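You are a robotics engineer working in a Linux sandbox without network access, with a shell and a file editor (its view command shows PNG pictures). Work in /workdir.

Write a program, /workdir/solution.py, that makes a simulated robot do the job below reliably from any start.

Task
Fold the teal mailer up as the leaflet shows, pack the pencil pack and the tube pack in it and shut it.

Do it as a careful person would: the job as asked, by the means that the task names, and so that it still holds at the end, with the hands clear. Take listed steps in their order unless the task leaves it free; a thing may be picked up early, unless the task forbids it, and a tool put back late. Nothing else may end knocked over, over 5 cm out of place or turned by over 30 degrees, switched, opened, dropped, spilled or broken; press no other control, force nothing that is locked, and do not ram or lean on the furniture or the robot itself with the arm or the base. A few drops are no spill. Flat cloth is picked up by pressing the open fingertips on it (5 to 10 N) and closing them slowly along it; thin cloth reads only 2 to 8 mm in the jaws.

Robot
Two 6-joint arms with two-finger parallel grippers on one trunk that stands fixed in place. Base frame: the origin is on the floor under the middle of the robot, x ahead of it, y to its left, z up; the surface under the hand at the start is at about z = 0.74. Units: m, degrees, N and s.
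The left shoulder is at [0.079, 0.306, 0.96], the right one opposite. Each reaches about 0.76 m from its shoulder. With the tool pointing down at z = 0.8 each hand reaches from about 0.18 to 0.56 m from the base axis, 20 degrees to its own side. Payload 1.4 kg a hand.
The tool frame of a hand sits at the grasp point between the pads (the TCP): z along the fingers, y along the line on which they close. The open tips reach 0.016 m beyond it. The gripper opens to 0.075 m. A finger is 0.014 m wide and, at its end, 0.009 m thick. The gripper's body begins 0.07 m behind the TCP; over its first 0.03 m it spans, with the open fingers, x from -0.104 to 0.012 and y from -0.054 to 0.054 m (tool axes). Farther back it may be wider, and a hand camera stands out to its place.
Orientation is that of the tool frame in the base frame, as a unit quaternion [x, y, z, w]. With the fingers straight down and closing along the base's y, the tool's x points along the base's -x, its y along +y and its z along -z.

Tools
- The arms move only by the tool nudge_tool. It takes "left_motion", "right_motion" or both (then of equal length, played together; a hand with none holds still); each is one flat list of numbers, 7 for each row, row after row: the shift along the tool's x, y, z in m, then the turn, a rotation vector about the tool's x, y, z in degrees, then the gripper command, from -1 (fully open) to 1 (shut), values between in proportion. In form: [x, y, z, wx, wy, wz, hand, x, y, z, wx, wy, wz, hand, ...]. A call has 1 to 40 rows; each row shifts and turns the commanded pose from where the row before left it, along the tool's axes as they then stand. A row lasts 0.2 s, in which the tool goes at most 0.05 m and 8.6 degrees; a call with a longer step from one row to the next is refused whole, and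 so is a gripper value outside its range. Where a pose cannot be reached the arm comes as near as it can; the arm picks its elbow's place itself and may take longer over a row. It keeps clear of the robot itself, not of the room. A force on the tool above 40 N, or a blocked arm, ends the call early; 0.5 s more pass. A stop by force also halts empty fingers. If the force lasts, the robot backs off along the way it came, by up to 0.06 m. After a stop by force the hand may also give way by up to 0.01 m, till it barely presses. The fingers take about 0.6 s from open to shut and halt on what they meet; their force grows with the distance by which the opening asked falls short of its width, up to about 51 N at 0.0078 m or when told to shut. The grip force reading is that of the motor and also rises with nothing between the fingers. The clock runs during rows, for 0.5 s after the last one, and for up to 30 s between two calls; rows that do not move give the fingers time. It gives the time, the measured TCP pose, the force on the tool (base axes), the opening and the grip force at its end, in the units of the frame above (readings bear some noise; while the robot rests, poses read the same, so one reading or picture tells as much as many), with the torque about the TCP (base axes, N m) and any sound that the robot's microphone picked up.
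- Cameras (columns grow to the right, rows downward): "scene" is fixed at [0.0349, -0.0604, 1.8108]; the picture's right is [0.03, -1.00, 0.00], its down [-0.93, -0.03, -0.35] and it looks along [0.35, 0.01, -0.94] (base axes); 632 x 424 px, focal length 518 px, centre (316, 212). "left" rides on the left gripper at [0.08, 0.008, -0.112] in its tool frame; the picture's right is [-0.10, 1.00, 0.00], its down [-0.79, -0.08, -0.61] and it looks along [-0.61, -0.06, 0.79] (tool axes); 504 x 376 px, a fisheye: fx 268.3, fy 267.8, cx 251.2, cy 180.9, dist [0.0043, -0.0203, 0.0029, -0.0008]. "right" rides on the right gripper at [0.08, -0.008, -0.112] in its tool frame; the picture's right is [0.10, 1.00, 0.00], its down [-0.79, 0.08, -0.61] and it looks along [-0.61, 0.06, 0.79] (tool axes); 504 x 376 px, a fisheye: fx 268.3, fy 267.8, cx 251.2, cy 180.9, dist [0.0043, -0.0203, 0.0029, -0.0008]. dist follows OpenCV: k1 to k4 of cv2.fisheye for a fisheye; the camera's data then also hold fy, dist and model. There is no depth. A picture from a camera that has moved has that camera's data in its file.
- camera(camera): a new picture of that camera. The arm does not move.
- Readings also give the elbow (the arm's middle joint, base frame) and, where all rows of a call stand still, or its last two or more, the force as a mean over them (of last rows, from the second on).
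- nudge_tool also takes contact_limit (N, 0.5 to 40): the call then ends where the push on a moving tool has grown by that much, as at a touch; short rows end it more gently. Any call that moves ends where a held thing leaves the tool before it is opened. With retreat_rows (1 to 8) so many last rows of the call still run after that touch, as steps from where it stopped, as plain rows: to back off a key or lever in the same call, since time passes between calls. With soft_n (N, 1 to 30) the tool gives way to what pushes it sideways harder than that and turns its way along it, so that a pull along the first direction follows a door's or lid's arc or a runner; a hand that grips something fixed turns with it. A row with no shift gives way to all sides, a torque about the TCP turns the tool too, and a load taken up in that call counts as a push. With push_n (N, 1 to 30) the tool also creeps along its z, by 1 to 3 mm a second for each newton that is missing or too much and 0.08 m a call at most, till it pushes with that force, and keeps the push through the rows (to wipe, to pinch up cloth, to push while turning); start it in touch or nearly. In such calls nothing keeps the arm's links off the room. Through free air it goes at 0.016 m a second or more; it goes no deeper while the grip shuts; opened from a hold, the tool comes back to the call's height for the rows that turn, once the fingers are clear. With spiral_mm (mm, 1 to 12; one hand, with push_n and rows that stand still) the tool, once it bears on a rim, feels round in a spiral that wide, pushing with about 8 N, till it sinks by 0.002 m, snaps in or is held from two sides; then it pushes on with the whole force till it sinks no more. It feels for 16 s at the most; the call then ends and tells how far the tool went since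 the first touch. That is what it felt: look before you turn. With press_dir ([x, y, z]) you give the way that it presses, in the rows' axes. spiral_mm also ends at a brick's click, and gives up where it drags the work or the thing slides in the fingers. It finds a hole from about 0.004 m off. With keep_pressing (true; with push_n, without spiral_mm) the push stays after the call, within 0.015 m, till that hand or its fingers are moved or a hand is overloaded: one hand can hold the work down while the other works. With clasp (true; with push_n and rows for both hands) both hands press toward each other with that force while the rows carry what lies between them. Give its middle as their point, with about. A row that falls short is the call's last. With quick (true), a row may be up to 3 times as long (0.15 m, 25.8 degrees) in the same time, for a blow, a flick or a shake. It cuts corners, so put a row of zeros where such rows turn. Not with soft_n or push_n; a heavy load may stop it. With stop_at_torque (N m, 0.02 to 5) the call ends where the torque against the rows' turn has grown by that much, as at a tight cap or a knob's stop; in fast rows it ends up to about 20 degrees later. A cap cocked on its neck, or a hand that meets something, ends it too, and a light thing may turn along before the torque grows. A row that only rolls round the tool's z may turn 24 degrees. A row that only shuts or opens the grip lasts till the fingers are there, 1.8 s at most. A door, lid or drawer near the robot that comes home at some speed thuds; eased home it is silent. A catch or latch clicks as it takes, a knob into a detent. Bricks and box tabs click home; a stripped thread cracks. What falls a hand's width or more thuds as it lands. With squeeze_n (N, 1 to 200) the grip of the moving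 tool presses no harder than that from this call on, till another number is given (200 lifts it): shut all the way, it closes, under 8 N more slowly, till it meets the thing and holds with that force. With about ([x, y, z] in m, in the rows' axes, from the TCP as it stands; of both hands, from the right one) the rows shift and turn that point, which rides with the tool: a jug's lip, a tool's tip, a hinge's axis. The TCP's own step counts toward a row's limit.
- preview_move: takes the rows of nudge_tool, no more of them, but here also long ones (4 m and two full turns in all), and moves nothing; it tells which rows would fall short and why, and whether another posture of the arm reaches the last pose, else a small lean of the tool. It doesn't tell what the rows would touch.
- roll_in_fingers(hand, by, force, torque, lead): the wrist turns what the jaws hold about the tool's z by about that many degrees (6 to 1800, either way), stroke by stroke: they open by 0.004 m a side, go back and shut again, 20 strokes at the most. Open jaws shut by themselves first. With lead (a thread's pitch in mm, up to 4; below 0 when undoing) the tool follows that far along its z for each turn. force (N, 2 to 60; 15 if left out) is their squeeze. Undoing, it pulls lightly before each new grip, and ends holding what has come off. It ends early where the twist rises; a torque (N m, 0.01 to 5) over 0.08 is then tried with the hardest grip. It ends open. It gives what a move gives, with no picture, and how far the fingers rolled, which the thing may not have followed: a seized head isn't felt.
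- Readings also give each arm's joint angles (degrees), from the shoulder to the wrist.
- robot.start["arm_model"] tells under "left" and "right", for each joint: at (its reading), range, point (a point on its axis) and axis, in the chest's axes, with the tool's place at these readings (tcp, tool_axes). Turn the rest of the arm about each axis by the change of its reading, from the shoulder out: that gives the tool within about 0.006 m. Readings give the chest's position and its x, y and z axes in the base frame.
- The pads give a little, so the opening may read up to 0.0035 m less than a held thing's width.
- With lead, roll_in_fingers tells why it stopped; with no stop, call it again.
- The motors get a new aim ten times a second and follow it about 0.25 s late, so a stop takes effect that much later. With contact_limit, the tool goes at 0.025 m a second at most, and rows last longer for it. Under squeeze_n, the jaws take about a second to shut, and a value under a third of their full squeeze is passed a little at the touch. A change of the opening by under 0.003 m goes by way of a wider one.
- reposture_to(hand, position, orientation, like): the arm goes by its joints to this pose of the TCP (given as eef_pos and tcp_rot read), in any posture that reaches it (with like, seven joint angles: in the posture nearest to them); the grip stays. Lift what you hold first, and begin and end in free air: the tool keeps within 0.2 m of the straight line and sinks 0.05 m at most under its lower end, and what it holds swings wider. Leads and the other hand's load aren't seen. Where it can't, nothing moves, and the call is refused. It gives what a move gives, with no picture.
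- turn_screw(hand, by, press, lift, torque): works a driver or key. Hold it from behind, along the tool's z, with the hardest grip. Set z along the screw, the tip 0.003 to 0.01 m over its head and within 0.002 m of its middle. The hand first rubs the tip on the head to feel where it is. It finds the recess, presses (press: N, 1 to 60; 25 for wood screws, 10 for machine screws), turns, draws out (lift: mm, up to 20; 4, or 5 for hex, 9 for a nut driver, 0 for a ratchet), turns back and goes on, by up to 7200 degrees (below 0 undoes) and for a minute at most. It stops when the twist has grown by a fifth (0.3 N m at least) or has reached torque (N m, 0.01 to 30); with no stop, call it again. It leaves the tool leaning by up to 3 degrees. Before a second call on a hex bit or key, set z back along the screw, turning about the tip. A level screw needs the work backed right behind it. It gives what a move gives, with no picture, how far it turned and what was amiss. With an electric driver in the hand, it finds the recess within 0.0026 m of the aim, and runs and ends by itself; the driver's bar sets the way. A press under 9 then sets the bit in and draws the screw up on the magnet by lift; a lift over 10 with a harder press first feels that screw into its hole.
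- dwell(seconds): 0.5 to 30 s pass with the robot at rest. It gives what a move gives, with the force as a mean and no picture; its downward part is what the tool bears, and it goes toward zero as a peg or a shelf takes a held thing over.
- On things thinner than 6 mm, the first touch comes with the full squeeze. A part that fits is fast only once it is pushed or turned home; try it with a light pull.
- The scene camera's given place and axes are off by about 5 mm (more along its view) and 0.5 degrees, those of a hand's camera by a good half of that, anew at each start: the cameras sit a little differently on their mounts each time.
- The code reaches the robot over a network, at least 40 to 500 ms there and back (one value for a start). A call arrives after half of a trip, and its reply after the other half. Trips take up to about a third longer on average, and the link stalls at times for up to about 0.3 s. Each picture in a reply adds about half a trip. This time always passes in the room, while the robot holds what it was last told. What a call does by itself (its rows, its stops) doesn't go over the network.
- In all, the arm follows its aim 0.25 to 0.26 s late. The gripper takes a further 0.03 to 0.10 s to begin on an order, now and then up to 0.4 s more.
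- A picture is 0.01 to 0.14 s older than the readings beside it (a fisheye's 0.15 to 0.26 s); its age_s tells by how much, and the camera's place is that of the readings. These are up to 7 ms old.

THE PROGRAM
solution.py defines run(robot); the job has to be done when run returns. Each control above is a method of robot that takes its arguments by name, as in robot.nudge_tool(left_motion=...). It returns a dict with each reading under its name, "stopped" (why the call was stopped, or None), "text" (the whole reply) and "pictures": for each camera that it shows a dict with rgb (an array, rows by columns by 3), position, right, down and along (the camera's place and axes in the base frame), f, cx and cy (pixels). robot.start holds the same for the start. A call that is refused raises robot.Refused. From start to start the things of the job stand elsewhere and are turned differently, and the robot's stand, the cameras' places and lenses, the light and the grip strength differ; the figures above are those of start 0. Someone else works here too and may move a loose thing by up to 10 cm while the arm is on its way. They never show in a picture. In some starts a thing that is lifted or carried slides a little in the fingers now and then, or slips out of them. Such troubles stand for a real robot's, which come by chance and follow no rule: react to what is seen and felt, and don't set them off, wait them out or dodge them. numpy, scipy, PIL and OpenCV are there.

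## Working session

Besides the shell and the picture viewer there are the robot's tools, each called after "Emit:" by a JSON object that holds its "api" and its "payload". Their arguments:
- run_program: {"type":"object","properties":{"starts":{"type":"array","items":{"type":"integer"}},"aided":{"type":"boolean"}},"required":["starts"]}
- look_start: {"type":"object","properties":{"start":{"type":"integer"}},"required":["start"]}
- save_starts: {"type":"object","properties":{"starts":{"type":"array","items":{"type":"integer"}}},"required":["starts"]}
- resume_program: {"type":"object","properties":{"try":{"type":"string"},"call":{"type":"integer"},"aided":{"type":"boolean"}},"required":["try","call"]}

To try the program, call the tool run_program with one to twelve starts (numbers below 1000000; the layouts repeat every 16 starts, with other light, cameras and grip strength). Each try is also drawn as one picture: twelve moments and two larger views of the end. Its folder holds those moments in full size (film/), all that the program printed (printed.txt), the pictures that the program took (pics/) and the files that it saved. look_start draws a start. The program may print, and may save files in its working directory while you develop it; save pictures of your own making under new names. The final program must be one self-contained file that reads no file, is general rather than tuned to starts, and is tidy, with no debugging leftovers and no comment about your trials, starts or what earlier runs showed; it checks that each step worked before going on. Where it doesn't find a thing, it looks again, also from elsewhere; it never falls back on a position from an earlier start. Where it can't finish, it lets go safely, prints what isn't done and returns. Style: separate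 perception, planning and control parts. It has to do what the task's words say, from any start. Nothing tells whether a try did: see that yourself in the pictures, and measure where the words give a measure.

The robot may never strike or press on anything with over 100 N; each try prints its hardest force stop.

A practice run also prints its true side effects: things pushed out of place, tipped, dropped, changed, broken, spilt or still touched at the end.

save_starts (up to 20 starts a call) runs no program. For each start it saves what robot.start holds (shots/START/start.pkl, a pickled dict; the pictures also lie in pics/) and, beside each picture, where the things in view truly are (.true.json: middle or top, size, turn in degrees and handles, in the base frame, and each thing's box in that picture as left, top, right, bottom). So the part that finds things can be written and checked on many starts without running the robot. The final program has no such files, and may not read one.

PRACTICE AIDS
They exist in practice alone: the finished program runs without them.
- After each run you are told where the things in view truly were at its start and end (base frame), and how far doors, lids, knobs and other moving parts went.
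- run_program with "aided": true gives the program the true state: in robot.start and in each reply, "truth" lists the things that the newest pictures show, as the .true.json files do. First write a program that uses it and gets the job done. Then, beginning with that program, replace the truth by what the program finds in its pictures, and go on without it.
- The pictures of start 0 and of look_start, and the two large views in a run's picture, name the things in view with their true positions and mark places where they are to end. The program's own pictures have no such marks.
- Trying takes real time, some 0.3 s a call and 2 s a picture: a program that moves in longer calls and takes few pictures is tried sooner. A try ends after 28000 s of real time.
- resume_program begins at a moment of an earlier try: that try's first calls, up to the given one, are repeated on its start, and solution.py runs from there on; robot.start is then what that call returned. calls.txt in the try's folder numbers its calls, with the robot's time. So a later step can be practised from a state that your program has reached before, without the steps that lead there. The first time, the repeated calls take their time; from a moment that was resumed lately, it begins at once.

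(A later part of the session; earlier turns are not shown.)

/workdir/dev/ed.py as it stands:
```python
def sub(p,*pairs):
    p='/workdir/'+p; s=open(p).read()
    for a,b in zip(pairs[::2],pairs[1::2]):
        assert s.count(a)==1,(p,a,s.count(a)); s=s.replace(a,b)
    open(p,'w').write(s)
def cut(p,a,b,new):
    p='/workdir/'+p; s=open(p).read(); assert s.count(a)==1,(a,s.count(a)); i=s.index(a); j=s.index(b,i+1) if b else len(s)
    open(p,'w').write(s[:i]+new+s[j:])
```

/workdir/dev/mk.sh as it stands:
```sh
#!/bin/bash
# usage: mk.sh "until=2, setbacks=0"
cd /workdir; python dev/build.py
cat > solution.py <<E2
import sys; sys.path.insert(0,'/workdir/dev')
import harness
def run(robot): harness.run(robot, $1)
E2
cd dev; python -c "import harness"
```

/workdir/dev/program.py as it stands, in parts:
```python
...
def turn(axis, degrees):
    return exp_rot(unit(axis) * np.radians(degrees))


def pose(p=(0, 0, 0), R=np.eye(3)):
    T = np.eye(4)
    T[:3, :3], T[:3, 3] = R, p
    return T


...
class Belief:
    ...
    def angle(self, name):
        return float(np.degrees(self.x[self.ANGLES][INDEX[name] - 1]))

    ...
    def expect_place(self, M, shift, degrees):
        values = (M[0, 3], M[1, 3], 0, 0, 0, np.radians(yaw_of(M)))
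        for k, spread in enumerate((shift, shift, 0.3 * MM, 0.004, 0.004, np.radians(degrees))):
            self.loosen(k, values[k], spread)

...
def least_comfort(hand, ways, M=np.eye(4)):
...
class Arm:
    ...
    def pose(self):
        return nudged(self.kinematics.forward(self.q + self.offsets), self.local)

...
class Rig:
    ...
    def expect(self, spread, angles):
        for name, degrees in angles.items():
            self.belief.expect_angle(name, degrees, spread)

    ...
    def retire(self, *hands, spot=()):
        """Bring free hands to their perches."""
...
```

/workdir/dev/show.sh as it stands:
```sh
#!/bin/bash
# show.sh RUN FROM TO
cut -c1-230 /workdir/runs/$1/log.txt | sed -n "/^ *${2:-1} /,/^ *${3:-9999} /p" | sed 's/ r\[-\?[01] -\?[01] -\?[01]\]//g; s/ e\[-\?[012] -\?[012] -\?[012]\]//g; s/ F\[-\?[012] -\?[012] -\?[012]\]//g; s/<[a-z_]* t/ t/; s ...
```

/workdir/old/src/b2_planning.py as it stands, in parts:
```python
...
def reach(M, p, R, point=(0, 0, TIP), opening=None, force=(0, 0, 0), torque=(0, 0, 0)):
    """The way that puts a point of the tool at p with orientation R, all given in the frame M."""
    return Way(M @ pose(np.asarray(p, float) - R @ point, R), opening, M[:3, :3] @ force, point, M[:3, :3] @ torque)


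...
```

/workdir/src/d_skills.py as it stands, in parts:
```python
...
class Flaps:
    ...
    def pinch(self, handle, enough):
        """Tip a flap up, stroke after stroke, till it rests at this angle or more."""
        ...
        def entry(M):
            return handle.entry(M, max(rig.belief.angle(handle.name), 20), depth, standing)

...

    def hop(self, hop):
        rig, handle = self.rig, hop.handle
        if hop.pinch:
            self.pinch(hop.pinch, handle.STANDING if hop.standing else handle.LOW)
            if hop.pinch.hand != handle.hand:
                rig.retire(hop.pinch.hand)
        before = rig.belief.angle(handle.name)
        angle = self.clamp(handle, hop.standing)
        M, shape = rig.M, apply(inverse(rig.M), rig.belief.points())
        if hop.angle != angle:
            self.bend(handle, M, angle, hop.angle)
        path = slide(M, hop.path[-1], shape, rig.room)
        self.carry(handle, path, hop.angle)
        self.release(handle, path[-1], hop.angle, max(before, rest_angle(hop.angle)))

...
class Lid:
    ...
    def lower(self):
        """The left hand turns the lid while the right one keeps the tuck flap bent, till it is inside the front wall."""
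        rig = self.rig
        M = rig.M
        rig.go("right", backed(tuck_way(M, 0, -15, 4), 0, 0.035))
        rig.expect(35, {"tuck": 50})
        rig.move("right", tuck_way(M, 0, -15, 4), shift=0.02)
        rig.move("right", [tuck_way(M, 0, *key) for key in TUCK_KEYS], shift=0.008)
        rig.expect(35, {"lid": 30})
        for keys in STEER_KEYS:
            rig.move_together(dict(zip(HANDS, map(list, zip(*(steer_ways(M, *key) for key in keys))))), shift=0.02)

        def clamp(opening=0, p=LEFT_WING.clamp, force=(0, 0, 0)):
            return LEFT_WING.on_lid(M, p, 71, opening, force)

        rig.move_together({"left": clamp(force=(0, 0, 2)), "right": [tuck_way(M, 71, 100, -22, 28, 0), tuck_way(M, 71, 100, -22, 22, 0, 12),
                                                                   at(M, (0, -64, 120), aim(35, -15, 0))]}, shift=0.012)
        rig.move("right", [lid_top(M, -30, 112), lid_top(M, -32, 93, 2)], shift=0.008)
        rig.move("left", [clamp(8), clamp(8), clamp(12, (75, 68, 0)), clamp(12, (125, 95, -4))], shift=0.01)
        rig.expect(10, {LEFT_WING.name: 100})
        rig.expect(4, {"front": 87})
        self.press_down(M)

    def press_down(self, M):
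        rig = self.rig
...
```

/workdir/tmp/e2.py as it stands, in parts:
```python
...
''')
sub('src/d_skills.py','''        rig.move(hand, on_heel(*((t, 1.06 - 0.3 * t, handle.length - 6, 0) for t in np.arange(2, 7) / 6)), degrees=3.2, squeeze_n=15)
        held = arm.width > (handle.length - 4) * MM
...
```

```bash
cd /workdir; grep -n -B8 -A22 "SETBACK choose" runs/081_start0/log.txt | cut -c1-250; grep -h "CHOOSE right is_shut" runs/081_start*/log.txt | cut -c1-200
```

```text
362-334 lower:17<shut t926/2151 [400 32 -92]  pen[-0 1 11 -0 0]in tub[13 0 28 -1 0]in |R[1 -32 100] e[1 -0 7] r[0 0 -0] F[-1 -1 7] w0.0 g39 
363-335 lower:18<shut t929/2159 [401 48 -83] tuck=103 wing-=103 pen[1 1 11 -1 0]in tub[13 0 28 -1 0]in |L[-126 -36 93] e[-1 1 -1] r[-0 0 0] F[-0 -0 -1] w11.7 g0 
364-336 press_down:2<lower t931/2163 [398 45 -82] lid=90 tuck=89 |R[6 -39 63] e[6 -3 -2] r[-1 -1 -0] F[3 -0 10] w0.0 g39 
365-337 press_down:3<lower t932/2164 [398 45 -82]  |R[6 -40 62] e[6 -4 -0] r[-1 -1 -0] F[2 -1 13] w0.0 g39 
366-338 press_down:4<lower t935/2168 [399 45 -82]  pen[0 1 11 -1 0]in tub[13 0 28 -1 0]in |R[1 -35 130] e[1 1 -0] r[0 0 -0] F[-0 -0 -1] w0.0 g40 
367-339 retire:5<is_shut t940/2175 [399 45 -82]  |L[-349 -146 233] e[1 1 0] r[0 0 0] F[-0 2 1] w74.7 g0 
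368-340 is_shut:4<shut t942/2179 [399 45 -82]  |R[162 -0 79] e[2 -0 -1] r[-0 -0 0] F[-0 -1 1] w74.9 g0 
369-   341 CHOOSE right is_shut:5<shut [-8, -15, -92, -132] n25 s0.78 a0.90 dM[22 -8 -16]
370:SETBACK choose:9<is_shut the right hand's camera does not find the mailer
371-342 let_go:6<withdraw t952/2197 [399 45 -82]  |R[196 2 162] e[2 2 1] r[1 0 -0] F[-1 -1 -1] w74.9 g0 
372-343 retire:5<withdraw t955/2200 [399 45 -82]  |R[421 -33 235] e[-1 0 1] r[1 -0 0] F[1 -0 -2] w74.9 g0 
373-344 retire:5<survey t957/2203 [399 45 -82]  |L[-233 -131 232] e[-1 -1 -1] r[-1 0 -0] F[-1 -1 -1] w74.7 g0 |R[303 -50 236] e[1 1 1] r[0 0 -0] F[1 -2 -0] w74.9 g0 
374-   345 LOOK left survey:4 BAD n22 s0.71 a0.94 loc[-0 -0 1] dM[5 -1 -0] in- 94/90  7.3s
375-   346 LOOK right survey:4 BAD n18 s0.73 a0.92 loc[-0 -0 -0] dM[9 -3 -1] in- 94/90 lid 86/91 tuck 83/89  6.6s
376-347 retire:5<survey t974/2241 [399 45 -82]  |L[-137 -14 193] e[1 1 -1] r[0 0 -0] F[0 -2 -1] w74.7 g0 |R[179 33 193] e[-0 2 -1] r[1 0 -0] F[2 -3 -2] w74.9 g0 
377-   348 LOOK left survey:4 sound n40 s0.70 a0.90 loc[-0 -0 1] dM[5 0 -1] in- 94/90  6.2s
378-   349 LOOK right survey:4 sound n73 s0.86 a0.90 loc[0 -0 -0] dM[5 -0 -1] in- 94/90 lid 95/91 ['outer-'] 6.2s
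379-350 retire:5<is_shut t990/2278 [399 45 -82]  |L[-360 -51 234] e[-0 6 1] r[1 0 0] F[1 1 1] w74.7 g0 
380-351 is_shut:4<shut t994/2283 [399 45 -82]  |R[159 0 81] e[-1 0 1] r[0 0 0] F[-1 -0 1] w74.9 g0 
381-   352 CHOOSE right is_shut:5<shut [11, 14, -54, -76] n41 s0.84 a0.97 dM[3 0 -1]
382-353 square:4<shut t1004/2305 [399 45 -82]  |R[1 -81 93] e[1 1 -1] r[-0 -0 -0] F[-0 -0 1] w0.0 g39 
383-354 square:4<shut t1008/2311 [399 45 -82]  |L[1 82 94] e[1 0 0] r[0 -0 -1] F[-1 -2 1] w0.0 g40 
384-355 square:7<shut t1009/2313 [399 45 -82]  |L[1 82 44] e[1 0 0] r[-0 0 -0] F[0 -2 0] w0.0 g40 |R[1 -82 42] e[1 -0 -2] r[-0 -0 -0] F[0 0 2] w0.0 g40 
385-356 square:7<shut t1011/2317 [399 44 -76]  pen[0 1 11 -0 0]in tub[12 -1 28 -7 0]in |L[-4 61 42] e[-4 -1 -2] r[-1 1 0] F[-0 6 1] w0.0 g39 |R[5 -58 43] e[5 4 -1] r[0 -1 -1] F[2 -6 -0] w0.0 g39 
386-357 square:7<shut t1013/2321 [399 45 -76]  pen[1 1 11 -0 0]in tub[13 -1 28 -7 0]in |L[-1 84 92] e[-1 2 -2] r[-0 0 -0] F[-0 -0 -1] w0.0 g40 |R[0 -80 95] e[0 2 1] r[0 0 -0] F[0 1 -2] w0.0 g39 
387-358 retire:5<is_shut t1017/2326 [399 45 -76]  |L[-358 -54 235] e[1 2 2] r[0 0 -0] F[-0 0 -0] w74.9 g0 
388-359 is_shut:4<shut t1019/2329 [399 45 -76]  |R[160 1 80] e[0 1 -0] r[0 0 -0] F[-1 1 -0] w75.3 g0 
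389-   360 CHOOSE right is_shut:5<shut [15, 16, -60, -71] n42 s0.82 a0.97 dM[4 2 -2]
390-361 let_go:6<withdraw t1030/2351 [399 45 -76]  |R[191 -19 161] e[1 1 0] r[1 0 -0] F[-0 -1 -2] w75.3 g0 
391-362 retire:5<withdraw t1034/2354 [399 45 -76]  |R[400 -193 234] e[1 0 -1] r[0 -0 -0] F[1 1 0] w75.3 g0 
392-END [399 45 -76] back=91* be+=90* be-=90 front=89 fe+=89 fe-=89 in+=92 in-=90 lid=91 out+=90 out-=90 top+=87 top-=89 tuck=89 wing+=96* wing-=103 pen[1 1 11 -0 0]in tub[13 -1 28 -7 0]in
   341 CHOOSE right is_shut:5<shut [-8, -15, -92, -132] n25 s0.78 a0.90 dM[22 -8 -16]
   352 CHOOSE right is_shut:5<shut [11, 14, -54, -76] n41 s0.84 a0.97 dM[3 0 -1]
   360 CHOOSE right is_shut:5<shut [15, 16, -60, -71] n42 s0.82 a0.97 dM[4 2 -2]
   316 CHOOSE right is_shut:5<shut [8, 6, -81, -73] n43 s0.83 a0.92 dM[-2 -9 2]
   324 CHOOSE right is_shut:5<shut [18, 15, -52, -56] n44 s0.96 a0.97 dM[-4 -6 1]
   345 CHOOSE right is_shut:5<shut [-2, -11, -66, -116] n34 s0.70 a0.89 dM[5 -2 -2]
   353 CHOOSE right is_shut:5<shut [6, 5, -68, -62] n43 s0.90 a0.92 dM[4 -1 -0]
   312 CHOOSE right is_shut:5<shut [3, -2, -83, -119] n36 s0.73 a0.89 dM[11 -8 -3]
   320 CHOOSE right is_shut:5<shut [13, 15, -50, -56] n42 s0.86 a0.96 dM[7 -7 -3]
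   331 CHOOSE right is_shut:5<shut [6, -7, -84, -97] n43 s0.87 a0.90 dM[-1 4 2]
   339 CHOOSE right is_shut:5<shut [14, 18, -56, -72] n44 s0.89 a0.97 dM[-3 7 0]
   297 CHOOSE right is_shut:5<shut [4, 2, -70, -90] n40 s0.79 a0.90 dM[-1 -7 2]
   305 CHOOSE right is_shut:5<shut [12, 12, -57, -66] n40 s0.84 a0.95 dM[-4 -4 0]
   315 CHOOSE right is_shut:5<shut [3, 1, -84, -114] n35 s0.84 a0.91 dM[6 7 -2]
   323 CHOOSE right is_shut:5<shut [19, 18, -48, -59] n44 s0.93 a0.97 dM[4 7 -1]
   283 CHOOSE right is_shut:5<shut [12, 8, -72, -93] n43 s0.83 a0.93 dM[2 5 1]
   291 CHOOSE right is_shut:5<shut [17, 17, -56, -63] n45 s0.90 a0.96 dM[1 6 0]
   283 CHOOSE right is_shut:5<shut [9, -3, -72, -65] n40 s0.87 a0.93 dM[-2 4 1]
   291 CHOOSE right is_shut:5<shut [14, 16, -55, -55] n43 s0.86 a0.96 dM[-4 6 -0]
```

```bash
cd /workdir; sed -n 150,431p src/b_perception.py
```

```text
                    rows.append((k, p, panel.along[side], panel.normals[side], joined[0] if joined else -1))
    return [np.array(column) for column in zip(*rows)]


EDGE_PANEL, EDGE_POINT, EDGE_ALONG, EDGE_NORMAL, EDGE_JOINED = _outline_samples()


RIMS = [np.vstack([np.linspace(a, b, int(np.linalg.norm(b - a) / 0.02) + 1, endpoint=False)
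                   for a, b in zip(panel.outline, np.roll(panel.outline, -1, 0))]) for panel in PANELS]


def fill(shape, polygons):
    mask = np.zeros(shape, np.uint8)
    for polygon in polygons:
        cv2.fillPoly(mask, [np.round(np.clip(polygon, -2000, 2000) * 8).astype(np.int32)], 1, shift=3)
    return mask


def cast(poses, eye, rays):
    """For rays from the eye, the distance to each panel's near face (infinite where it is missed)."""
    depth = np.full((len(rays), len(PANELS)), np.inf)
    for k, (panel, T) in enumerate(zip(PANELS, poses)):
        origin, local = (eye - T[:3, 3]) @ T[:3, :3], rays @ T[:3, :3]
        t = (np.sign(origin[2]) * CARD / 2 - origin[2]) / (local[:, 2] + 1e-12)
        hit = (t > 0) & panel.contains(origin + t[:, None] * local)
        depth[hit, k] = t[hit]
    return depth


class Outline:
    """The borders of the mailer's teal faces that a camera should see."""

    def __init__(self, picture, camera, poses, clear):
        eye = camera[:3, 3]
        facing = ((eye - poses[:, :3, 3]) * poses[:, :3, 2]).sum(1)
        R, sense = poses[EDGE_PANEL, :3, :3], np.sign(facing)[EDGE_PANEL]
        points = np.einsum("nij,nj->ni", R, EDGE_POINT + np.outer(sense, UP) * CARD / 2) + poses[EDGE_PANEL, :3, 3]
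        pixels = picture.project(camera, points)
        outward = picture.project(camera, points + np.einsum("nij,nj->ni", R, EDGE_NORMAL) * MM) - pixels
        along = picture.project(camera, points + np.einsum("nij,nj->ni", R, EDGE_ALONG) * MM) - pixels
        normals = unit(along[:, ::-1] * [1, -1])
        spread = (outward * normals).sum(1)
        normals *= np.sign(spread)[:, None]
        rows = np.arange(len(points))
        inside = cast(poses, eye, picture.rays(camera, pixels - 2 * normals))
        beyond = cast(poses, eye, picture.rays(camera, pixels + 3 * normals))
        own = inside[rows, EDGE_PANEL]
        open_air = np.isinf(beyond.min(1))
        crease = EDGE_JOINED >= 0
        covered = beyond.min(1) < np.linalg.norm(points - eye, axis=1) - 6 * MM
        keep = np.isfinite(own) & (own <= inside.min(1) + 1e-4) & ~covered & (abs(spread) > 0.05)
        keep &= open_air | ~crease & (beyond.min(1) > own + 8 * MM)
        free = clear.astype(np.float32)
        keep &= (picture.read(free, pixels - 2 * normals) > 0.99) & (picture.read(free, pixels + 2 * normals) > 0.99)
        self.panel, self.points, self.pixels = EDGE_PANEL[keep], points[keep], pixels[keep]
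        self.normals, self.open_air, self.crease = normals[keep], open_air[keep], crease[keep]
        self.weight = np.minimum(np.linalg.norm(along[keep], axis=1), 1.0) * np.where(self.crease, 0.4, 1.0)
        moved = picture.project(camera, self.points[:, None] + np.eye(3) * 1e-5) - self.pixels[:, None]
        self.gain = np.einsum("nij,nj->ni", moved, self.normals) / 1e-5

    def response(self, picture, clear, reach):
        """How much each place on each border's normal looks like the end of a teal face."""
        t = np.arange(-reach - 3, reach + 3.01, 0.5)
        line = self.pixels[:, None] + t[:, None] * self.normals[:, None]
        teal, chroma, shade = (picture.read(c, line) for c in (picture.teal, picture.chroma, picture.shade))
        free = picture.read(clear.astype(np.float32), line)[:, 6:-6] > 0.99
        inner, outer = teal[:, 2:-10], np.minimum(teal[:, 8:-4], teal[:, 11:-1])
        fall = (chroma[:, 4:-8] - chroma[:, 8:-4]) / (np.maximum(chroma[:, 2:-10], 0) + 8)
        ends = np.clip(fall, 0, 1) * np.clip((inner - outer) / 0.25, 0, 1)
        step = np.clip(abs(shade[:, 4:-8] - shade[:, 8:-4]) * 1.5, 0, 0.5) * ~self.open_air[:, None]
        strength = np.maximum(ends, step) * np.clip((np.minimum(inner, teal[:, :-12]) - 0.15) / 0.1, 0, 1)
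        return t[6:-6], strength * free


class Belief:
    """Gaussian belief about the mailer's place and creases, and the errors of arms and scene camera."""

    PLACE, ANGLES, SCENE, SIZE = slice(0, 6), slice(6, 22), slice(34, 40), 46
    JOINTS = {"left": slice(22, 28), "right": slice(28, 34)}
    LOCAL = slice(40, 46)
    LOCAL_SPREAD = np.array([2.5 * MM] * 3 + [np.radians(0.5)] * 3)

    def __init__(self):
        self.x = np.zeros(self.SIZE)
        spread = np.zeros(self.SIZE)
        spread[self.PLACE] = [0.02, 0.02, 0.3 * MM, 0.002, 0.002, 0.1]
        spread[self.ANGLES] = np.radians(0.3)
        spread[22:34] = np.radians([1, 1.5, 1.5, 2, 1.5, 1.5] * 2)
        spread[self.SCENE] = [5 * MM, 5 * MM, 10 * MM] + [np.radians(0.5)] * 3
        spread[self.LOCAL] = self.LOCAL_SPREAD
        self.P = np.diag(spread ** 2)

    def place(self, x=None):
        p = (self.x if x is None else x)[self.PLACE]
        return pose(p[:3] + [0, 0, TABLE], exp_rot([p[3], p[4], 0]) @ exp_rot([0, 0, p[5]]))

    def angle(self, name):
        return float(np.degrees(self.x[self.ANGLES][INDEX[name] - 1]))

    def points(self):
        return mailer_points(self.place(), self.x[self.ANGLES])

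    def loosen(self, k, value, spread):
        self.x[k] = value
        self.P[k, :], self.P[:, k] = 0, 0
        self.P[k, k] = spread ** 2

    def expect_angle(self, name, degrees, spread):
        self.loosen(self.ANGLES.start + INDEX[name] - 1, np.radians(degrees), np.radians(spread))

    def expect_place(self, M, shift, degrees):
        values = (M[0, 3], M[1, 3], 0, 0, 0, np.radians(yaw_of(M)))
        for k, spread in enumerate((shift, shift, 0.3 * MM, 0.004, 0.004, np.radians(degrees))):
            self.loosen(k, values[k], spread)

    def disturb(self, shift, degrees):
        for k, spread in ((0, shift), (1, shift), (5, np.radians(degrees))):
            self.P[k, k] += spread ** 2

    def tool(self, hand, q, x=None):
        x = self.x if x is None else x
        return nudged(KINEMATICS[hand].forward(q + x[self.JOINTS[hand]]), x[self.LOCAL])


class View:
    """A picture, the arms' joint angles and openings as it was taken, and the hand and mount of its camera."""

    def __init__(self, picture, arms, hand=None, mount=None):
        self.picture, self.arms, self.hand, self.mount = picture, arms, hand, mount


class Sighting:
    """One view, to be explained by a state near the belief."""

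    def __init__(self, belief, view, room):
        self.belief = belief = copy.deepcopy(belief)
        self.picture, self.hand, self.mount = view.picture, view.hand, view.mount
        self.q = view.arms[self.hand][0] if self.hand else None
        for k, spread in zip(range(belief.LOCAL.start, belief.SIZE), belief.LOCAL_SPREAD):
            belief.loosen(k, 0.0, spread)
        arms = {h: (q + belief.x[belief.JOINTS[h]], belief.tool(h, q), opening) for h, (q, opening) in view.arms.items()}
        camera = self.camera(belief.x)
        self.free, leaflet = robot_mask(self.picture, camera, arms, self.hand), room.leaflet
        packs = [cv2.convexHull(self.picture.project(camera, corners).astype(np.float32))[:, 0]
                 for corners in room.solids(belief.place()) if ((corners - camera[:3, 3]) @ camera[:3, 2]).min() > 0]
        self.clear = self.free & (cv2.dilate(fill(self.free.shape, packs), np.ones((11, 11))) == 0)
        ground = self.picture.on_level(camera, self.picture.grid(4), TABLE)[..., :2]
        table = (ground[..., 0] < 0.95) & (abs(ground[..., 1]) < 0.9)
        if len(leaflet):
            faces = ConvexHull(np.vstack([leaflet, leaflet + 9 * (leaflet - camera[:2, 3])])).equations
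            table &= (ground @ faces[:, :2].T + faces[:, 2]).max(2) > 0
        self.table = cv2.resize(table.astype(np.uint8), self.clear.shape[::-1], interpolation=cv2.INTER_NEAREST) > 0

    def camera(self, x):
        if self.hand:
            return self.belief.tool(self.hand, self.q, x) @ self.mount
        return nudged(self.picture.given, x[Belief.SCENE])

    def outline(self, x):
        """The visible borders at state x, and how far each moves across itself per unit of the state."""
        b, camera = self.belief, self.camera(x)
        poses = panel_poses(b.place(x), x[b.ANGLES])
        o = Outline(self.picture, camera, poses, self.clear)

        def about(origin):
            return np.hstack([o.gain, np.cross(o.points - origin, o.gain)])

        J = np.zeros((len(o.points), b.SIZE))
        J[:, b.PLACE] = about(b.place(x)[:3, 3])
        for k, panel in enumerate(PANELS[1:], 1):
            moment = np.cross(o.points - apply(poses[k], panel.hinge), o.gain)
            J[:, b.ANGLES.start + k - 1] = moment @ (poses[k][:3, :3] @ panel.axis) * CARRIED[o.panel, k - 1]
        if self.hand:
            J[:, b.LOCAL] = -about(b.tool(self.hand, self.q, x)[:3, 3])
            J[:, b.JOINTS[self.hand]] = J[:, b.LOCAL] @ KINEMATICS[self.hand].jacobian(self.q + x[b.JOINTS[self.hand]])
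        else:
            J[:, b.SCENE] = -about(camera[:3, 3])
        return o, J

    def search(self, x, random, trials=150):
        """The best of many guesses, each built by trusting a few edges in turn."""
        o, J = self.outline(x)
        if len(J) < 10:
            return x
        P0 = self.belief.P
        reach = float(np.clip(np.ceil(2.5 * np.sqrt(((J @ P0) * J).sum(1).max())), 4, 70))
        t, strength = o.response(self.picture, self.clear, reach)
        peaks = strength * (strength >= np.roll(strength, 1, 1)) * (strength >= np.roll(strength, -1, 1)) * (strength > 0.2)
        wide = cv2.GaussianBlur(cv2.dilate(np.minimum(strength * 2, 1).astype(np.float32), np.ones((1, 3))), (9, 1), 2)
        rows, best, best_score = np.arange(len(J)), x, -np.inf
        information = np.linalg.inv(P0)
        for _ in range(trials):
            d, P = self.belief.x - x, P0.copy()
            for _ in range(14):
                variance = ((J @ P) * J).sum(1) + 1
                i = random.choice(len(J), p=np.minimum(variance, 30) / np.minimum(variance, 30).sum())
                odds = peaks[i] * np.exp(-0.5 * (t - J[i] @ d) ** 2 / variance[i])
                if random.random() * (odds.sum() + 0.03) < odds.sum():
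                    gain = P @ J[i] / variance[i]
                    d = d + gain * (random.choice(t, p=odds / odds.sum()) - J[i] @ d)
                    P -= np.outer(gain, gain) * variance[i]
            column = np.clip(np.round((J @ d - t[0]) * 2).astype(int), 0, len(t) - 1)
            off = x + d - self.belief.x
            score = wide[rows, column] @ o.weight - 0.5 * off @ information @ off
            if score > best_score:
                best, best_score = x + d, score
        return best

    def refine(self, x, widths=(4, 3, 2, 1.5, 1, 1)):
        """Pull the borders onto the nearest edges; gives the state, its covariance and each border's match."""
        information = np.linalg.inv(self.belief.P)
        for width in widths:
            o, J = self.outline(x)
            t, strength = o.response(self.picture, self.clear, 3 * width + 1)
            best = (strength * np.exp(-0.5 * (t / (1.5 * width)) ** 2)).argmax(1)
            top = strength[np.arange(len(J)), best]
            near = np.maximum(strength - 0.6 * top[:, None], 0) * (abs(t - t[best][:, None]) <= 1.5)
            gap = near @ t / (near.sum(1) + 1e-9)
            found = np.clip(top * 4 - 0.4, 0, 1)
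            d = np.zeros(len(x))
            for _ in range(3):
                match = found / (1 + ((gap - J @ d) / width) ** 2)
                w = match * o.weight / 1.5 ** 2
                A = information + J.T @ (J * w[:, None])
                d = np.linalg.solve(A, J.T @ (w * gap) + information @ (self.belief.x - x))
            x = x + d
        return x, np.linalg.inv(A), o, match

    def silhouette(self, x):
        """The areas (m2) where picture and state both show the mailer, and where only one of them does."""
        b, camera = self.belief, self.camera(x)
        poses = panel_poses(b.place(x), x[b.ANGLES])
        drawn = fill(self.clear.shape, [self.picture.project(camera, apply(T, rim)) for T, rim in zip(poses, RIMS)]) > 0
        teal = self.picture.teal > TEAL
        differ = (drawn & ~teal | teal & ~drawn & self.table) & self.clear
        differ = cv2.morphologyEx(differ.astype(np.uint8), cv2.MORPH_OPEN, np.ones((3, 3)))
        pixel = (np.linalg.norm(camera[:3, 3] - b.place(x)[:3, 3]) / self.picture.focal[0]) ** 2
        return (drawn & teal & self.clear).sum() * pixel, differ.sum() * pixel

    def merit(self, x):
        """How well a state explains the picture's edges and its teal."""
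        b, camera = self.belief, self.camera(x)
        o = Outline(self.picture, camera, panel_poses(b.place(x), x[b.ANGLES]), self.clear)
        t, strength = o.response(self.picture, self.clear, 5)
        found = (np.minimum(strength * 2.5, 1) * np.exp(-0.5 * (t / 3) ** 2)).max(1)
        return (found - 0.4) @ o.weight - self.silhouette(x)[1] / (40 * MM * MM)

    def scan(self, x, k):
        """The state with the one crease k turned to where it best explains the picture."""
        mean, spread = self.belief.x[k], np.sqrt(self.belief.P[k, k])
        low, high = np.clip(mean + np.array([-2.5, 2.5]) * spread, *PANELS[k - Belief.ANGLES.start + 1].span)
        options = np.tile(x, (int((high - low) / np.radians(5)) + 2, 1))
        options[:, k] = np.linspace(low, high, len(options))
        return max(options, key=lambda y: self.merit(y) - ((y[k] - mean) / spread) ** 2)

    def fit(self, random):
        """Explain the picture; creases that are hardly known are first tried all along their range."""
        b = self.belief
        vague = [k for k in range(b.ANGLES.start, b.ANGLES.stop) if b.P[k, k] > np.radians(11) ** 2]
        guesses = [self.refine(self.search(b.x, random), (4, 3))[0] for _ in range(3)]
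        x = max(guesses, key=self.merit)
        for k in vague + vague[:-1]:
            x = self.scan(x, k)
        guesses = [self.refine(x), self.refine(self.search(x, random, 60))]
        return Fit(self, *max(guesses, key=lambda guess: self.merit(guess[0])))


class Fit:
    """A state found in a picture, its covariance, and whether it can be trusted."""

    def __init__(self, sighting, x, P, outline, match):
        self.sighting, self.x, self.P, self.outline, self.match = sighting, x, P, outline, match
        shared, differing = sighting.silhouette(x)
        self.agreement = shared / (shared + differing + 1e-9)
        self.support = outline.weight @ (match > 0.4)
        self.share = self.support / (outline.weight.sum() + 1e-9)
        self.merit = sighting.merit(x)
        self.sound = self.support > 25 and self.agreement > 0.75 and self.share > (0.35 if self.agreement > 0.95 else 0.5)
        self.good = self.sound and self.share > 0.65 and self.agreement > 0.93
        self.camera = sighting.camera(x)
        shown, found = (np.bincount(outline.panel, outline.weight * outline.open_air * w, len(PANELS)) for w in (1, match > 0.4))
        self.amiss = [panel.name for panel, a, b in zip(PANELS[1:], shown[1:], found[1:]) if a > 5 and b < 0.35 * a]
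```

```bash
cd /workdir; for s in 0 2 3 4 5 6 10 13 14; do echo -n "$s: "; grep -h " pin:4<shut\| lower:[0-9]*<shut\| press_down:4<lower" runs/081_start$s/log.txt | grep -o "^[0-9]* [a-z_]*:[0-9]*<[a-z]* t[0-9/]* \[[-0-9 ]*\]" | sed 's/^[0-9]* //; s/<[a-z]* t[0-9/]* //; s/lower//' | tr '\n' ' '; echo; done; dev/show.sh 081_start0 318 338
```

```text
0: pin:4[390 27 -99] :4[397 30 -97] :6[397 30 -96] :7[397 29 -97] :10[396 29 -94] :10[400 32 -92] :10[400 32 -92] :10[400 32 -92] :15[400 32 -92] :17[400 32 -92] :18[401 48 -83] press_down:4[399 45 -82] 
2: pin:4[379 23 -101] :4[384 21 -97] :6[384 21 -97] :7[383 22 -98] :10[386 19 -95] :10[392 21 -95] :10[393 21 -95] :10[393 20 -95] :15[394 20 -94] :17[394 21 -94] :18[396 24 -94] press_down:4[396 24 -94] 
3: pin:4[395 22 -101] :4[400 25 -98] :6[400 25 -98] :7[398 25 -99] :10[398 23 -97] :10[402 24 -96] :10[402 24 -96] :10[402 24 -96] :15[401 23 -96] :17[401 24 -96] :18[403 33 -91] press_down:4[399 27 -90] 
4: pin:4[386 23 -100] :4[390 27 -98] :6[390 27 -98] :7[390 27 -98] :10[389 26 -96] :10[391 26 -95] :10[391 26 -95] :10[392 26 -95] :15[392 26 -95] :17[392 26 -95] :18[394 50 -84] press_down:4[392 46 -83] 
5: pin:4[383 26 -99] :4[384 27 -98] :6[384 27 -98] :7[384 27 -98] :10[385 27 -95] :10[390 30 -94] :10[390 30 -94] :10[391 30 -94] :15[389 28 -94] :17[389 29 -94] :18[389 36 -91] press_down:4[388 32 -90] 
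6: pin:4[386 22 -100] :4[388 23 -98] :6[388 23 -98] :7[388 23 -99] :10[390 22 -96] :10[392 24 -95] :10[393 24 -95] :10[393 24 -95] :15[393 23 -95] :17[393 24 -95] :18[394 27 -94] press_down:4[394 27 -93] 
10: pin:4[401 20 -102] :4[406 21 -99] :6[406 21 -99] :7[405 21 -100] :10[408 18 -97] :10[412 19 -96] :10[412 19 -96] :10[413 19 -95] :15[413 19 -95] :17[414 19 -95] :18[415 24 -93] press_down:4[416 23 -93] 
13: pin:4[391 26 -99] :4[394 29 -97] :6[394 29 -97] :7[394 29 -98] :10[394 28 -94] :10[398 30 -94] :10[398 30 -94] :10[398 30 -94] :15[397 29 -94] :17[396 30 -94] :18[396 48 -85] press_down:4[392 39 -84] 
14: pin:4[392 33 -98] :4[396 34 -94] :6[396 34 -94] :7[394 35 -96] :10[393 35 -93] :10[395 36 -93] :10[395 36 -93] :10[395 36 -93] :15[395 36 -92] :17[395 37 -93] :18[397 58 -81] press_down:4[393 48 -79] 
318 approach:7 t889/2037 [390 26 -97]  pen[-0 2 12 -1 0]in tub[13 2 29 -1 0]in |R[124 75 162] w0.2 g37 
   319 LOOK right approach:8<turn_wing good n57 s0.77 a0.95 dM[3 5 -1] in- 94/90 lid 2/-3 tuck 0/14 ['inner-'] 6.0s
320 turn_wing:4 t896/2062 [391 26 -97]  pen[1 1 11 -0 0]in tub[13 1 28 -1 0]in |R[115 72 110] w0.2 g38 
321 turn_wing:5 t898/2067 [389 27 -99] wing+=62 pen[-0 1 12 -0 0]in tub[13 1 29 -0 0]in |R[102 49 112] e[3 4 -1] F[3 3 -0] w39.0 
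322 turn_wing:6 t901/2074 [393 28 -96] wing+=129 pen[-0 2 11 -0 0]in tub[13 1 28 -0 0]in |R[60 54 118] e[-3 11 6] r[3 1 -0] w43.1 
323 turn_wing:7 t902/2080 [397 31 -98] tuck=3 wing+=172 pen[1 1 11 -0 0]in tub[13 1 28 -0 0]in |R[56 51 118] e[4 1 5] F[4 -2 3] w3.3 g51 
324 turn_wing:9 t903/2083 [397 31 -98]  |R[56 52 117] e[4 2 5] F[4 -1 7] w3.3 g51 
325 leave_wing:1 t907/2092 [397 30 -97] tuck=14 wing+=96 pen[-0 1 11 -0 0]in tub[13 1 28 -0 0]in |R[144 47 153] w37.8 
326 lower:4 t910/2103 [397 30 -97]  pen[1 1 11 -0 0]in tub[13 1 28 -0 0]in |R[1 70 226] F[-1 4 0] w0.0 g39 
327 lower:6 t912/2106 [397 30 -96]  pen[1 1 11 -1 0]in tub[13 0 28 -1 0]in |R[1 70 192] F[-2 4 -0] w0.0 g39 
328 lower:7 t915/2117 [397 29 -97] tuck=101 pen[-0 1 11 -0 0]in tub[13 1 28 -0 0]in |R[3 29 163] e[3 15 12] r[3 0 -2] F[0 1 6] w0.0 g40 
329 lower:10 t917/2123 [396 29 -94] lid=28 tuck=115 pen[1 1 11 -0 0]in tub[14 -0 28 -1 0]in |L[-63 20 106] e[-3 0 -5] F[-2 5 -1] w3.4 g51 |R[5 -12 137] e[5 14 13] r[3 0 -2] F[3 -3 8] w0.0 g39 
330 lower:10 t919/2129 [400 32 -92] lid=55 tuck=124 pen[-0 1 11 -1 0]in tub[13 0 28 -1 0]in |L[-65 2 87] e[-5 1 -6] F[1 5 1] w3.4 g51 |R[2 -32 95] e[2 14 7] r[2 0 -2] F[1 -4 4] w0.0 g39 
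331 lower:10 t920/2133 [400 32 -92] lid=64 tuck=122 |L[-64 -2 79] e[-4 1 -5] F[-2 5 3] w3.4 g51 |R[1 -37 80] e[1 13 6] r[2 0 -2] F[2 -5 4] w0.0 g39 
332 lower:10 t921/2136 [400 32 -92] lid=70 tuck=120 pen[-0 1 12 -0 0]in tub[13 0 29 -1 0]in |L[-64 -4 74] e[-4 2 -3] F[-2 4 6] w3.4 g50 |R[1 -39 70] e[1 13 7] r[2 1 -2] F[2 -3 5] w0.0 g39 
333 lower:15 t924/2144 [400 32 -92] tuck=105 pen[1 1 12 -0 0]in tub[13 1 29 -1 0]in |L[-66 -2 75] e[-6 4 -2] F[-0 2 4] w3.4 g51 |R[-0 -64 121] w0.0 g40 
334 lower:17 t926/2151 [400 32 -92]  pen[-0 1 11 -0 0]in tub[13 0 28 -1 0]in |R[1 -32 100] e[1 -0 7] F[-1 -1 7] w0.0 g39 
335 lower:18 t929/2159 [401 48 -83] tuck=103 wing-=103 pen[1 1 11 -1 0]in tub[13 0 28 -1 0]in |L[-126 -36 93] w11.7 
336 press_down:2 t931/2163 [398 45 -82] lid=90 tuck=89 |R[6 -39 63] e[6 -3 -2] F[3 -0 10] w0.0 g39 
337 press_down:3 t932/2164 [398 45 -82]  |R[6 -40 62] e[6 -4 -0] F[2 -1 13] w0.0 g39 
338 press_down:4 t935/2168 [399 45 -82]  pen[0 1 11 -1 0]in tub[13 0 28 -1 0]in |R[1 -35 130] w0.0 g40 
```

```bash
cd /workdir; python - <<'E'
import sys; sys.path.insert(0,'dev')
from ed import *
sub('src/d_skills.py','''        rig.expect(4, {"front": 87})
        self.press_down(M)
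''','''        rig.expect(4, {"front": 87})
        rig.belief.expect_place(M @ pose((-0.012, 0.006, 0), turn(UP, 11)), 4 * MM, 3)
        self.press_down(M)
''','''            if hop.pinch.hand != handle.hand:
                rig.retire(hop.pinch.hand)
        before = rig.belief.angle(handle.name)
''','''            if hop.pinch.hand != handle.hand:
                rig.retire(hop.pinch.hand)
        before = rig.belief.angle(handle.name)
        if least_comfort(handle.hand, sum(handle.entry(rig.M, before, DEPTH, hop.standing).values(), [])) < 0 and hop.pinch:
            return
''')
sub('src/d_skills.py','''        before = rig.belief.angle(handle.name)
        if least_comfort(handle.hand, sum(handle.entry(rig.M, before, DEPTH, hop.standing).values(), [])) < 0 and hop.pinch:
            return
''','''        before = rig.belief.angle(handle.name)
        if hop.pinch and least_comfort(handle.hand, sum(handle.entry(rig.M, before, DEPTH, hop.standing).values(), [])) < 0:
            return
''','''    def hop(self, hop):
''','''    def hop(self, hop):
        """Carry the mailer as planned, unless the pinch has pushed the hold out of reach."""
''')
E
git diff --stat 2>/dev/null | tail -1; diff -r old/src_081 src | grep -c '^>' ; dev/mk.sh "setbacks=6"
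```

```text
18
2489 lines
```

Emit:
{"api": "run_program", "payload": {"starts": [33,39,40,41,43,44,47,32,36,45,37,34], "aided": true}}

```text
start 33: the program ran to its end; ended at 836 s after 298 calls; force stops 0; side effects: none; picture: runs/082_start33/film.png
truly, at the start (base frame, m): teal mailer middle [0.432, 0.087, 0.741], turned -90.0 degrees; pencil pack middle [0.622, 0.324, 0.748], turned 5.0 degrees; teal mailer inside top [0.436, 0.087, 0.743], turned -90.0 degrees; tube pack middle [0.609, -0.161, 0.748], turned 160.0 degrees; teal mailer left inner wall middle [0.431, 0.268, 0.741], turned to -0.0 degrees (shut 90.0, open 0.0); teal mailer left wall top middle [0.431, 0.237, 0.741], turned to -0.0 degrees (shut 90.0, open 0.0); teal mailer left front ear middle [0.352, 0.194, 0.741], turned to -0.0 degrees (shut 90.0, open 0.0); teal mailer right inner wall middle [0.433, -0.094, 0.741], turned to -0.0 degrees (shut 90.0, open 0.0); teal mailer left outer wall middle [0.431, 0.204, 0.741], turned to -0.0 degrees (shut 90.0, open 0.0)
truly, at the end (base frame, m): teal mailer middle [0.398, 0.051, 0.741], turned -76.0 degrees; pencil pack middle [0.396, 0.054, 0.751], turned -76.0 degrees; teal mailer inside top [0.402, 0.052, 0.743], turned -76.0 degrees; tube pack middle [0.4, 0.045, 0.768], turned -76.0 degrees; teal mailer left wall top middle [0.378, 0.134, 0.799], turned to 92.3 degrees (shut 90.0, open 0.0); teal mailer left outer wall middle [0.377, 0.137, 0.771], turned to 89.5 degrees (shut 90.0, open 0.0); teal mailer left inner wall middle [0.379, 0.13, 0.771], turned to 87.0 degrees (shut 90.0, open 0.0); teal mailer left lid wing middle [0.381, 0.121, 0.779], turned to 103.3 degrees (shut 90.0, open 0.0);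 teal mailer lid middle [0.398, 0.051, 0.799], turned to 89.0 degrees (shut 90.0, open 0.0); teal mailer right wall top middle [0.419, -0.031, 0.799], turned to 92.7 degrees (shut 90.0, open 0.0); teal mailer tuck flap middle [0.351, 0.04, 0.773], turned to 90.6 degrees (shut 90.0, open 0.0); teal mailer front wall middle [0.348, 0.039, 0.77], turned to 89.0 degrees (shut 90.0, open 0.0); teal mailer back wall middle [0.448, 0.063, 0.771], turned to 91.3 degrees (shut 90.0, open 0.0); teal mailer right outer wall middle [0.419, -0.035, 0.771], turned to 89.5 degrees (shut 90.0, open 0.0); teal mailer right inner wall middle [0.418, -0.028, 0.771], turned to 86.6 degrees (shut 90.0, open 0.0)
truly, parts that move: teal mailer left inner wall turns from 90 (shut) to 0 (open) degrees: -0 at the start, -0 to 104 on the way, 87 at the end; teal mailer left wall top turns from 90 (shut) to 0 (open) degrees: -0 at the start, -0 to 99.2 on the way, 92.3 at the end; teal mailer left front ear turns from 90 (shut) to 0 (open) degrees: -0 at the start, -9.4 to 170.3 on the way, 89.4 at the end; teal mailer right inner wall turns from 90 (shut) to 0 (open) degrees: -0 at the start, -0 to 110.1 on the way, 86.6 at the end; teal mailer left outer wall turns from 90 (shut) to 0 (open) degrees: -0 at the start, -0 to 90.5 on the way, 89.5 at the end; teal mailer front wall turns from 90 (shut) to 0 (open) degrees: 0 at the start, 0 to 142.2 on the way, 89 at the end; teal mailer left back ear turns from 90 (shut) to 0 (open) degrees: 0 at the start, -78.4 to 171.9 on the way, 89.5 at the end; teal mailer right wall top turns from 90 (shut) to 0 (open) degrees: -0 at the start, -0.1 to 99 on the way, 92.7 at the end
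END 0@0 1@4 2@68 3@114 4@172 5@217 6@230 7@243 n 298 t836 wall1825 [398 51 -76] back=91 be+=90* be-=90 front=89 fe+=89 fe-=89 in+=87* in-=87 lid=89 out+=90* out-=90 top+=93 top-=92 tuck=91 wing+=96* wing-=103 pen[-3 -1 11 -0 0]in tub[6 0 28 -0 0]in

start 39: the program ran to its end; ended at 857 s after 289 calls; force stops 0; side effects: none; picture: runs/082_start39/film.png
truly, at the start (base frame, m): teal mailer middle [0.317, 0.066, 0.741], turned -131.0 degrees; pencil pack middle [0.396, 0.304, 0.748], turned 31.0 degrees; teal mailer inside top [0.32, 0.063, 0.743], turned -131.0 degrees; tube pack middle [0.466, -0.244, 0.748], turned 23.0 degrees; teal mailer right back ear middle [0.306, -0.067, 0.741], turned to 0.0 degrees (shut 90.0, open 0.0); teal mailer right lid wing middle [0.373, -0.113, 0.741], turned to 0.0 degrees (shut 90.0, open 0.0); teal mailer right outer wall middle [0.24, -0.023, 0.741], turned to -0.0 degrees (shut 90.0, open 0.0); teal mailer back wall middle [0.378, 0.012, 0.741], turned to -0.0 degrees (shut 90.0, open 0.0); teal mailer right wall top middle [0.219, -0.047, 0.741], turned to -0.0 degrees (shut 90.0, open 0.0); teal mailer lid middle [0.437, -0.04, 0.741], turned to -0.0 degrees (shut 90.0, open 0.0); teal mailer right inner wall middle [0.198, -0.071, 0.741], turned to -0.0 degrees (shut 90.0, open 0.0); teal mailer tuck flap middle [0.494, -0.089, 0.741], turned to -0.0 degrees (shut 90.0, open 0.0); teal mailer right front ear middle [0.187, 0.037, 0.741], turned to -0.0 degrees (shut 90.0, open 0.0); teal mailer left lid wing middle [0.502, 0.034, 0.741], turned to 0.0 degrees (shut 90.0, open 0.0); teal mailer front wall middle [0.257, 0.118, 0.741], turned to 0.0 degrees (shut 90.0, open 0.0); teal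 mailer left back ear middle [0.448, 0.094, 0.741], turned to 0.0 degrees (shut 90.0, open 0.0)
truly, at the end (base frame, m): teal mailer middle [0.375, 0.033, 0.741], turned -89.0 degrees; pencil pack middle [0.374, 0.033, 0.751], turned -88.0 degrees; teal mailer inside top [0.379, 0.034, 0.743], turned -89.0 degrees; tube pack middle [0.374, 0.022, 0.768], turned 91.0 degrees; teal mailer left wall top middle [0.373, 0.119, 0.799], turned to 93.5 degrees (shut 90.0, open 0.0); teal mailer left outer wall middle [0.373, 0.122, 0.771], turned to 89.5 degrees (shut 90.0, open 0.0); teal mailer left lid wing middle [0.374, 0.106, 0.777], turned to 103.3 degrees (shut 90.0, open 0.0); teal mailer right wall top middle [0.376, -0.052, 0.8], turned to 81.1 degrees (shut 90.0, open 0.0); teal mailer right outer wall middle [0.376, -0.055, 0.771], turned to 89.6 degrees (shut 90.0, open 0.0); teal mailer right inner wall middle [0.376, -0.048, 0.772], turned to 98.1 degrees (shut 90.0, open 0.0); teal mailer lid middle [0.375, 0.033, 0.798], turned to 90.4 degrees (shut 90.0, open 0.0); teal mailer tuck flap middle [0.326, 0.033, 0.771], turned to 89.2 degrees (shut 90.0, open 0.0); teal mailer front wall middle [0.323, 0.032, 0.77], turned to 89.1 degrees (shut 90.0, open 0.0); teal mailer back wall middle [0.425, 0.034, 0.771], turned to 91.3 degrees (shut 90.0, open 0.0)
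truly, parts that move: teal mailer right back ear turns from 90 (shut) to 0 (open) degrees: 0 at the start, -78.8 to 170.9 on the way, 89.5 at the end; teal mailer right lid wing turns from 90 (shut) to 0 (open) degrees: 0 at the start, -0.2 to 172 on the way, 96.7 at the end; teal mailer right outer wall turns from 90 (shut) to 0 (open) degrees: -0 at the start, -0 to 90.4 on the way, 89.6 at the end; teal mailer back wall turns from 90 (shut) to 0 (open) degrees: -0 at the start, -0.1 to 163.2 on the way, 91.3 at the end; teal mailer right wall top turns from 90 (shut) to 0 (open) degrees: -0 at the start, -0.1 to 98.8 on the way, 81.1 at the end; teal mailer lid turns from 90 (shut) to 0 (open) degrees: -0 at the start, -78.1 to 90.4 on the way, 90.4 at the end; teal mailer right inner wall turns from 90 (shut) to 0 (open) degrees: -0 at the start, -0 to 104 on the way, 98.1 at the end; teal mailer tuck flap turns from 90 (shut) to 0 (open) degrees: -0 at the start, -0.1 to 122.7 on the way, 89.2 at the end
call 45 joints_for:2<rows [318 64 -132] front=86 pen[403 363 748 0 0] tub[493 -409 748 45 0]
Setback while trying to stand the front wall: the left hand cannot reach [0.334 0.132 0.773]
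END 0@0 1@4 2@71 3@107 4@165 5@208 6@221 7@234 n 289 t857 wall1828 [375 33 -89] back=91* be+=90 be-=90 front=89* fe+=89 fe-=89 in+=98 in-=86 lid=90* out+=90 out-=90 top+=81 top-=94 tuck=89* wing+=97 wing-=103 pen[-0 -1 11 1 0]in tub[11 -1 28 -0 0]in

start 40: the program ran to its end; ended at 949 s after 320 calls; force stops 0; side effects: none; picture: runs/082_start40/film.png
truly, at the start (base frame, m): teal mailer middle [0.302, -0.113, 0.741], turned -81.0 degrees; pencil pack middle [0.283, 0.226, 0.748], turned -61.0 degrees; teal mailer inside top [0.306, -0.112, 0.743], turned -81.0 degrees; tube pack middle [0.562, -0.282, 0.748], turned -2.0 degrees; teal mailer left wall top middle [0.278, 0.035, 0.741], turned to -0.0 degrees (shut 90.0, open 0.0); teal mailer right wall top middle [0.326, -0.261, 0.741], turned to -0.0 degrees (shut 90.0, open 0.0); teal mailer left inner wall middle [0.273, 0.066, 0.741], turned to -0.0 degrees (shut 90.0, open 0.0); teal mailer left outer wall middle [0.284, 0.003, 0.741], turned to -0.0 degrees (shut 90.0, open 0.0); teal mailer right outer wall middle [0.321, -0.229, 0.741], turned to -0.0 degrees (shut 90.0, open 0.0); teal mailer right inner wall middle [0.331, -0.292, 0.741], turned to -0.0 degrees (shut 90.0, open 0.0); teal mailer right front ear middle [0.241, -0.231, 0.741], turned to -0.0 degrees (shut 90.0, open 0.0); teal mailer left front ear middle [0.207, -0.019, 0.741], turned to -0.0 degrees (shut 90.0, open 0.0); teal mailer left back ear middle [0.363, 0.006, 0.741], turned to 0.0 degrees (shut 90.0, open 0.0); teal mailer right back ear middle [0.397, -0.206, 0.741], turned to 0.0 degrees (shut 90.0, open 0.0); teal mailer front wall middle [0.223, -0.126, 0.741], turned to 0.0 degrees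 (shut 90.0, open 0.0); teal mailer left lid wing middle [0.444, 0.009, 0.741], turned to 0.0 degrees (shut 90.0, open 0.0)
truly, at the end (base frame, m): teal mailer middle [0.395, 0.037, 0.741], turned -76.0 degrees; pencil pack middle [0.396, 0.035, 0.751], turned -75.0 degrees; teal mailer inside top [0.399, 0.038, 0.743], turned -76.0 degrees; tube pack middle [0.4, 0.029, 0.768], turned 104.0 degrees; teal mailer left wall top middle [0.374, 0.119, 0.8], turned to 89.2 degrees (shut 90.0, open 0.0); teal mailer left outer wall middle [0.373, 0.122, 0.771], turned to 89.5 degrees (shut 90.0, open 0.0); teal mailer left inner wall middle [0.375, 0.115, 0.771], turned to 90.0 degrees (shut 90.0, open 0.0); teal mailer left lid wing middle [0.378, 0.107, 0.777], turned to 103.3 degrees (shut 90.0, open 0.0); teal mailer lid middle [0.395, 0.037, 0.797], turned to 91.3 degrees (shut 90.0, open 0.0); teal mailer right wall top middle [0.416, -0.046, 0.8], turned to 85.1 degrees (shut 90.0, open 0.0); teal mailer right outer wall middle [0.417, -0.049, 0.771], turned to 89.5 degrees (shut 90.0, open 0.0); teal mailer front wall middle [0.345, 0.024, 0.77], turned to 89.1 degrees (shut 90.0, open 0.0); teal mailer tuck flap middle [0.348, 0.025, 0.769], turned to 88.3 degrees (shut 90.0, open 0.0); teal mailer back wall middle [0.444, 0.049, 0.771], turned to 91.3 degrees (shut 90.0, open 0.0); teal mailer right inner wall middle [0.415, -0.042, 0.772], turned to 94.1 degrees (shut 90.0, open 0.0); teal mailer right lid wing middle [0.414, -0.036, 0.776], turned to 96.0 degrees (shut 90.0, open 0.0)
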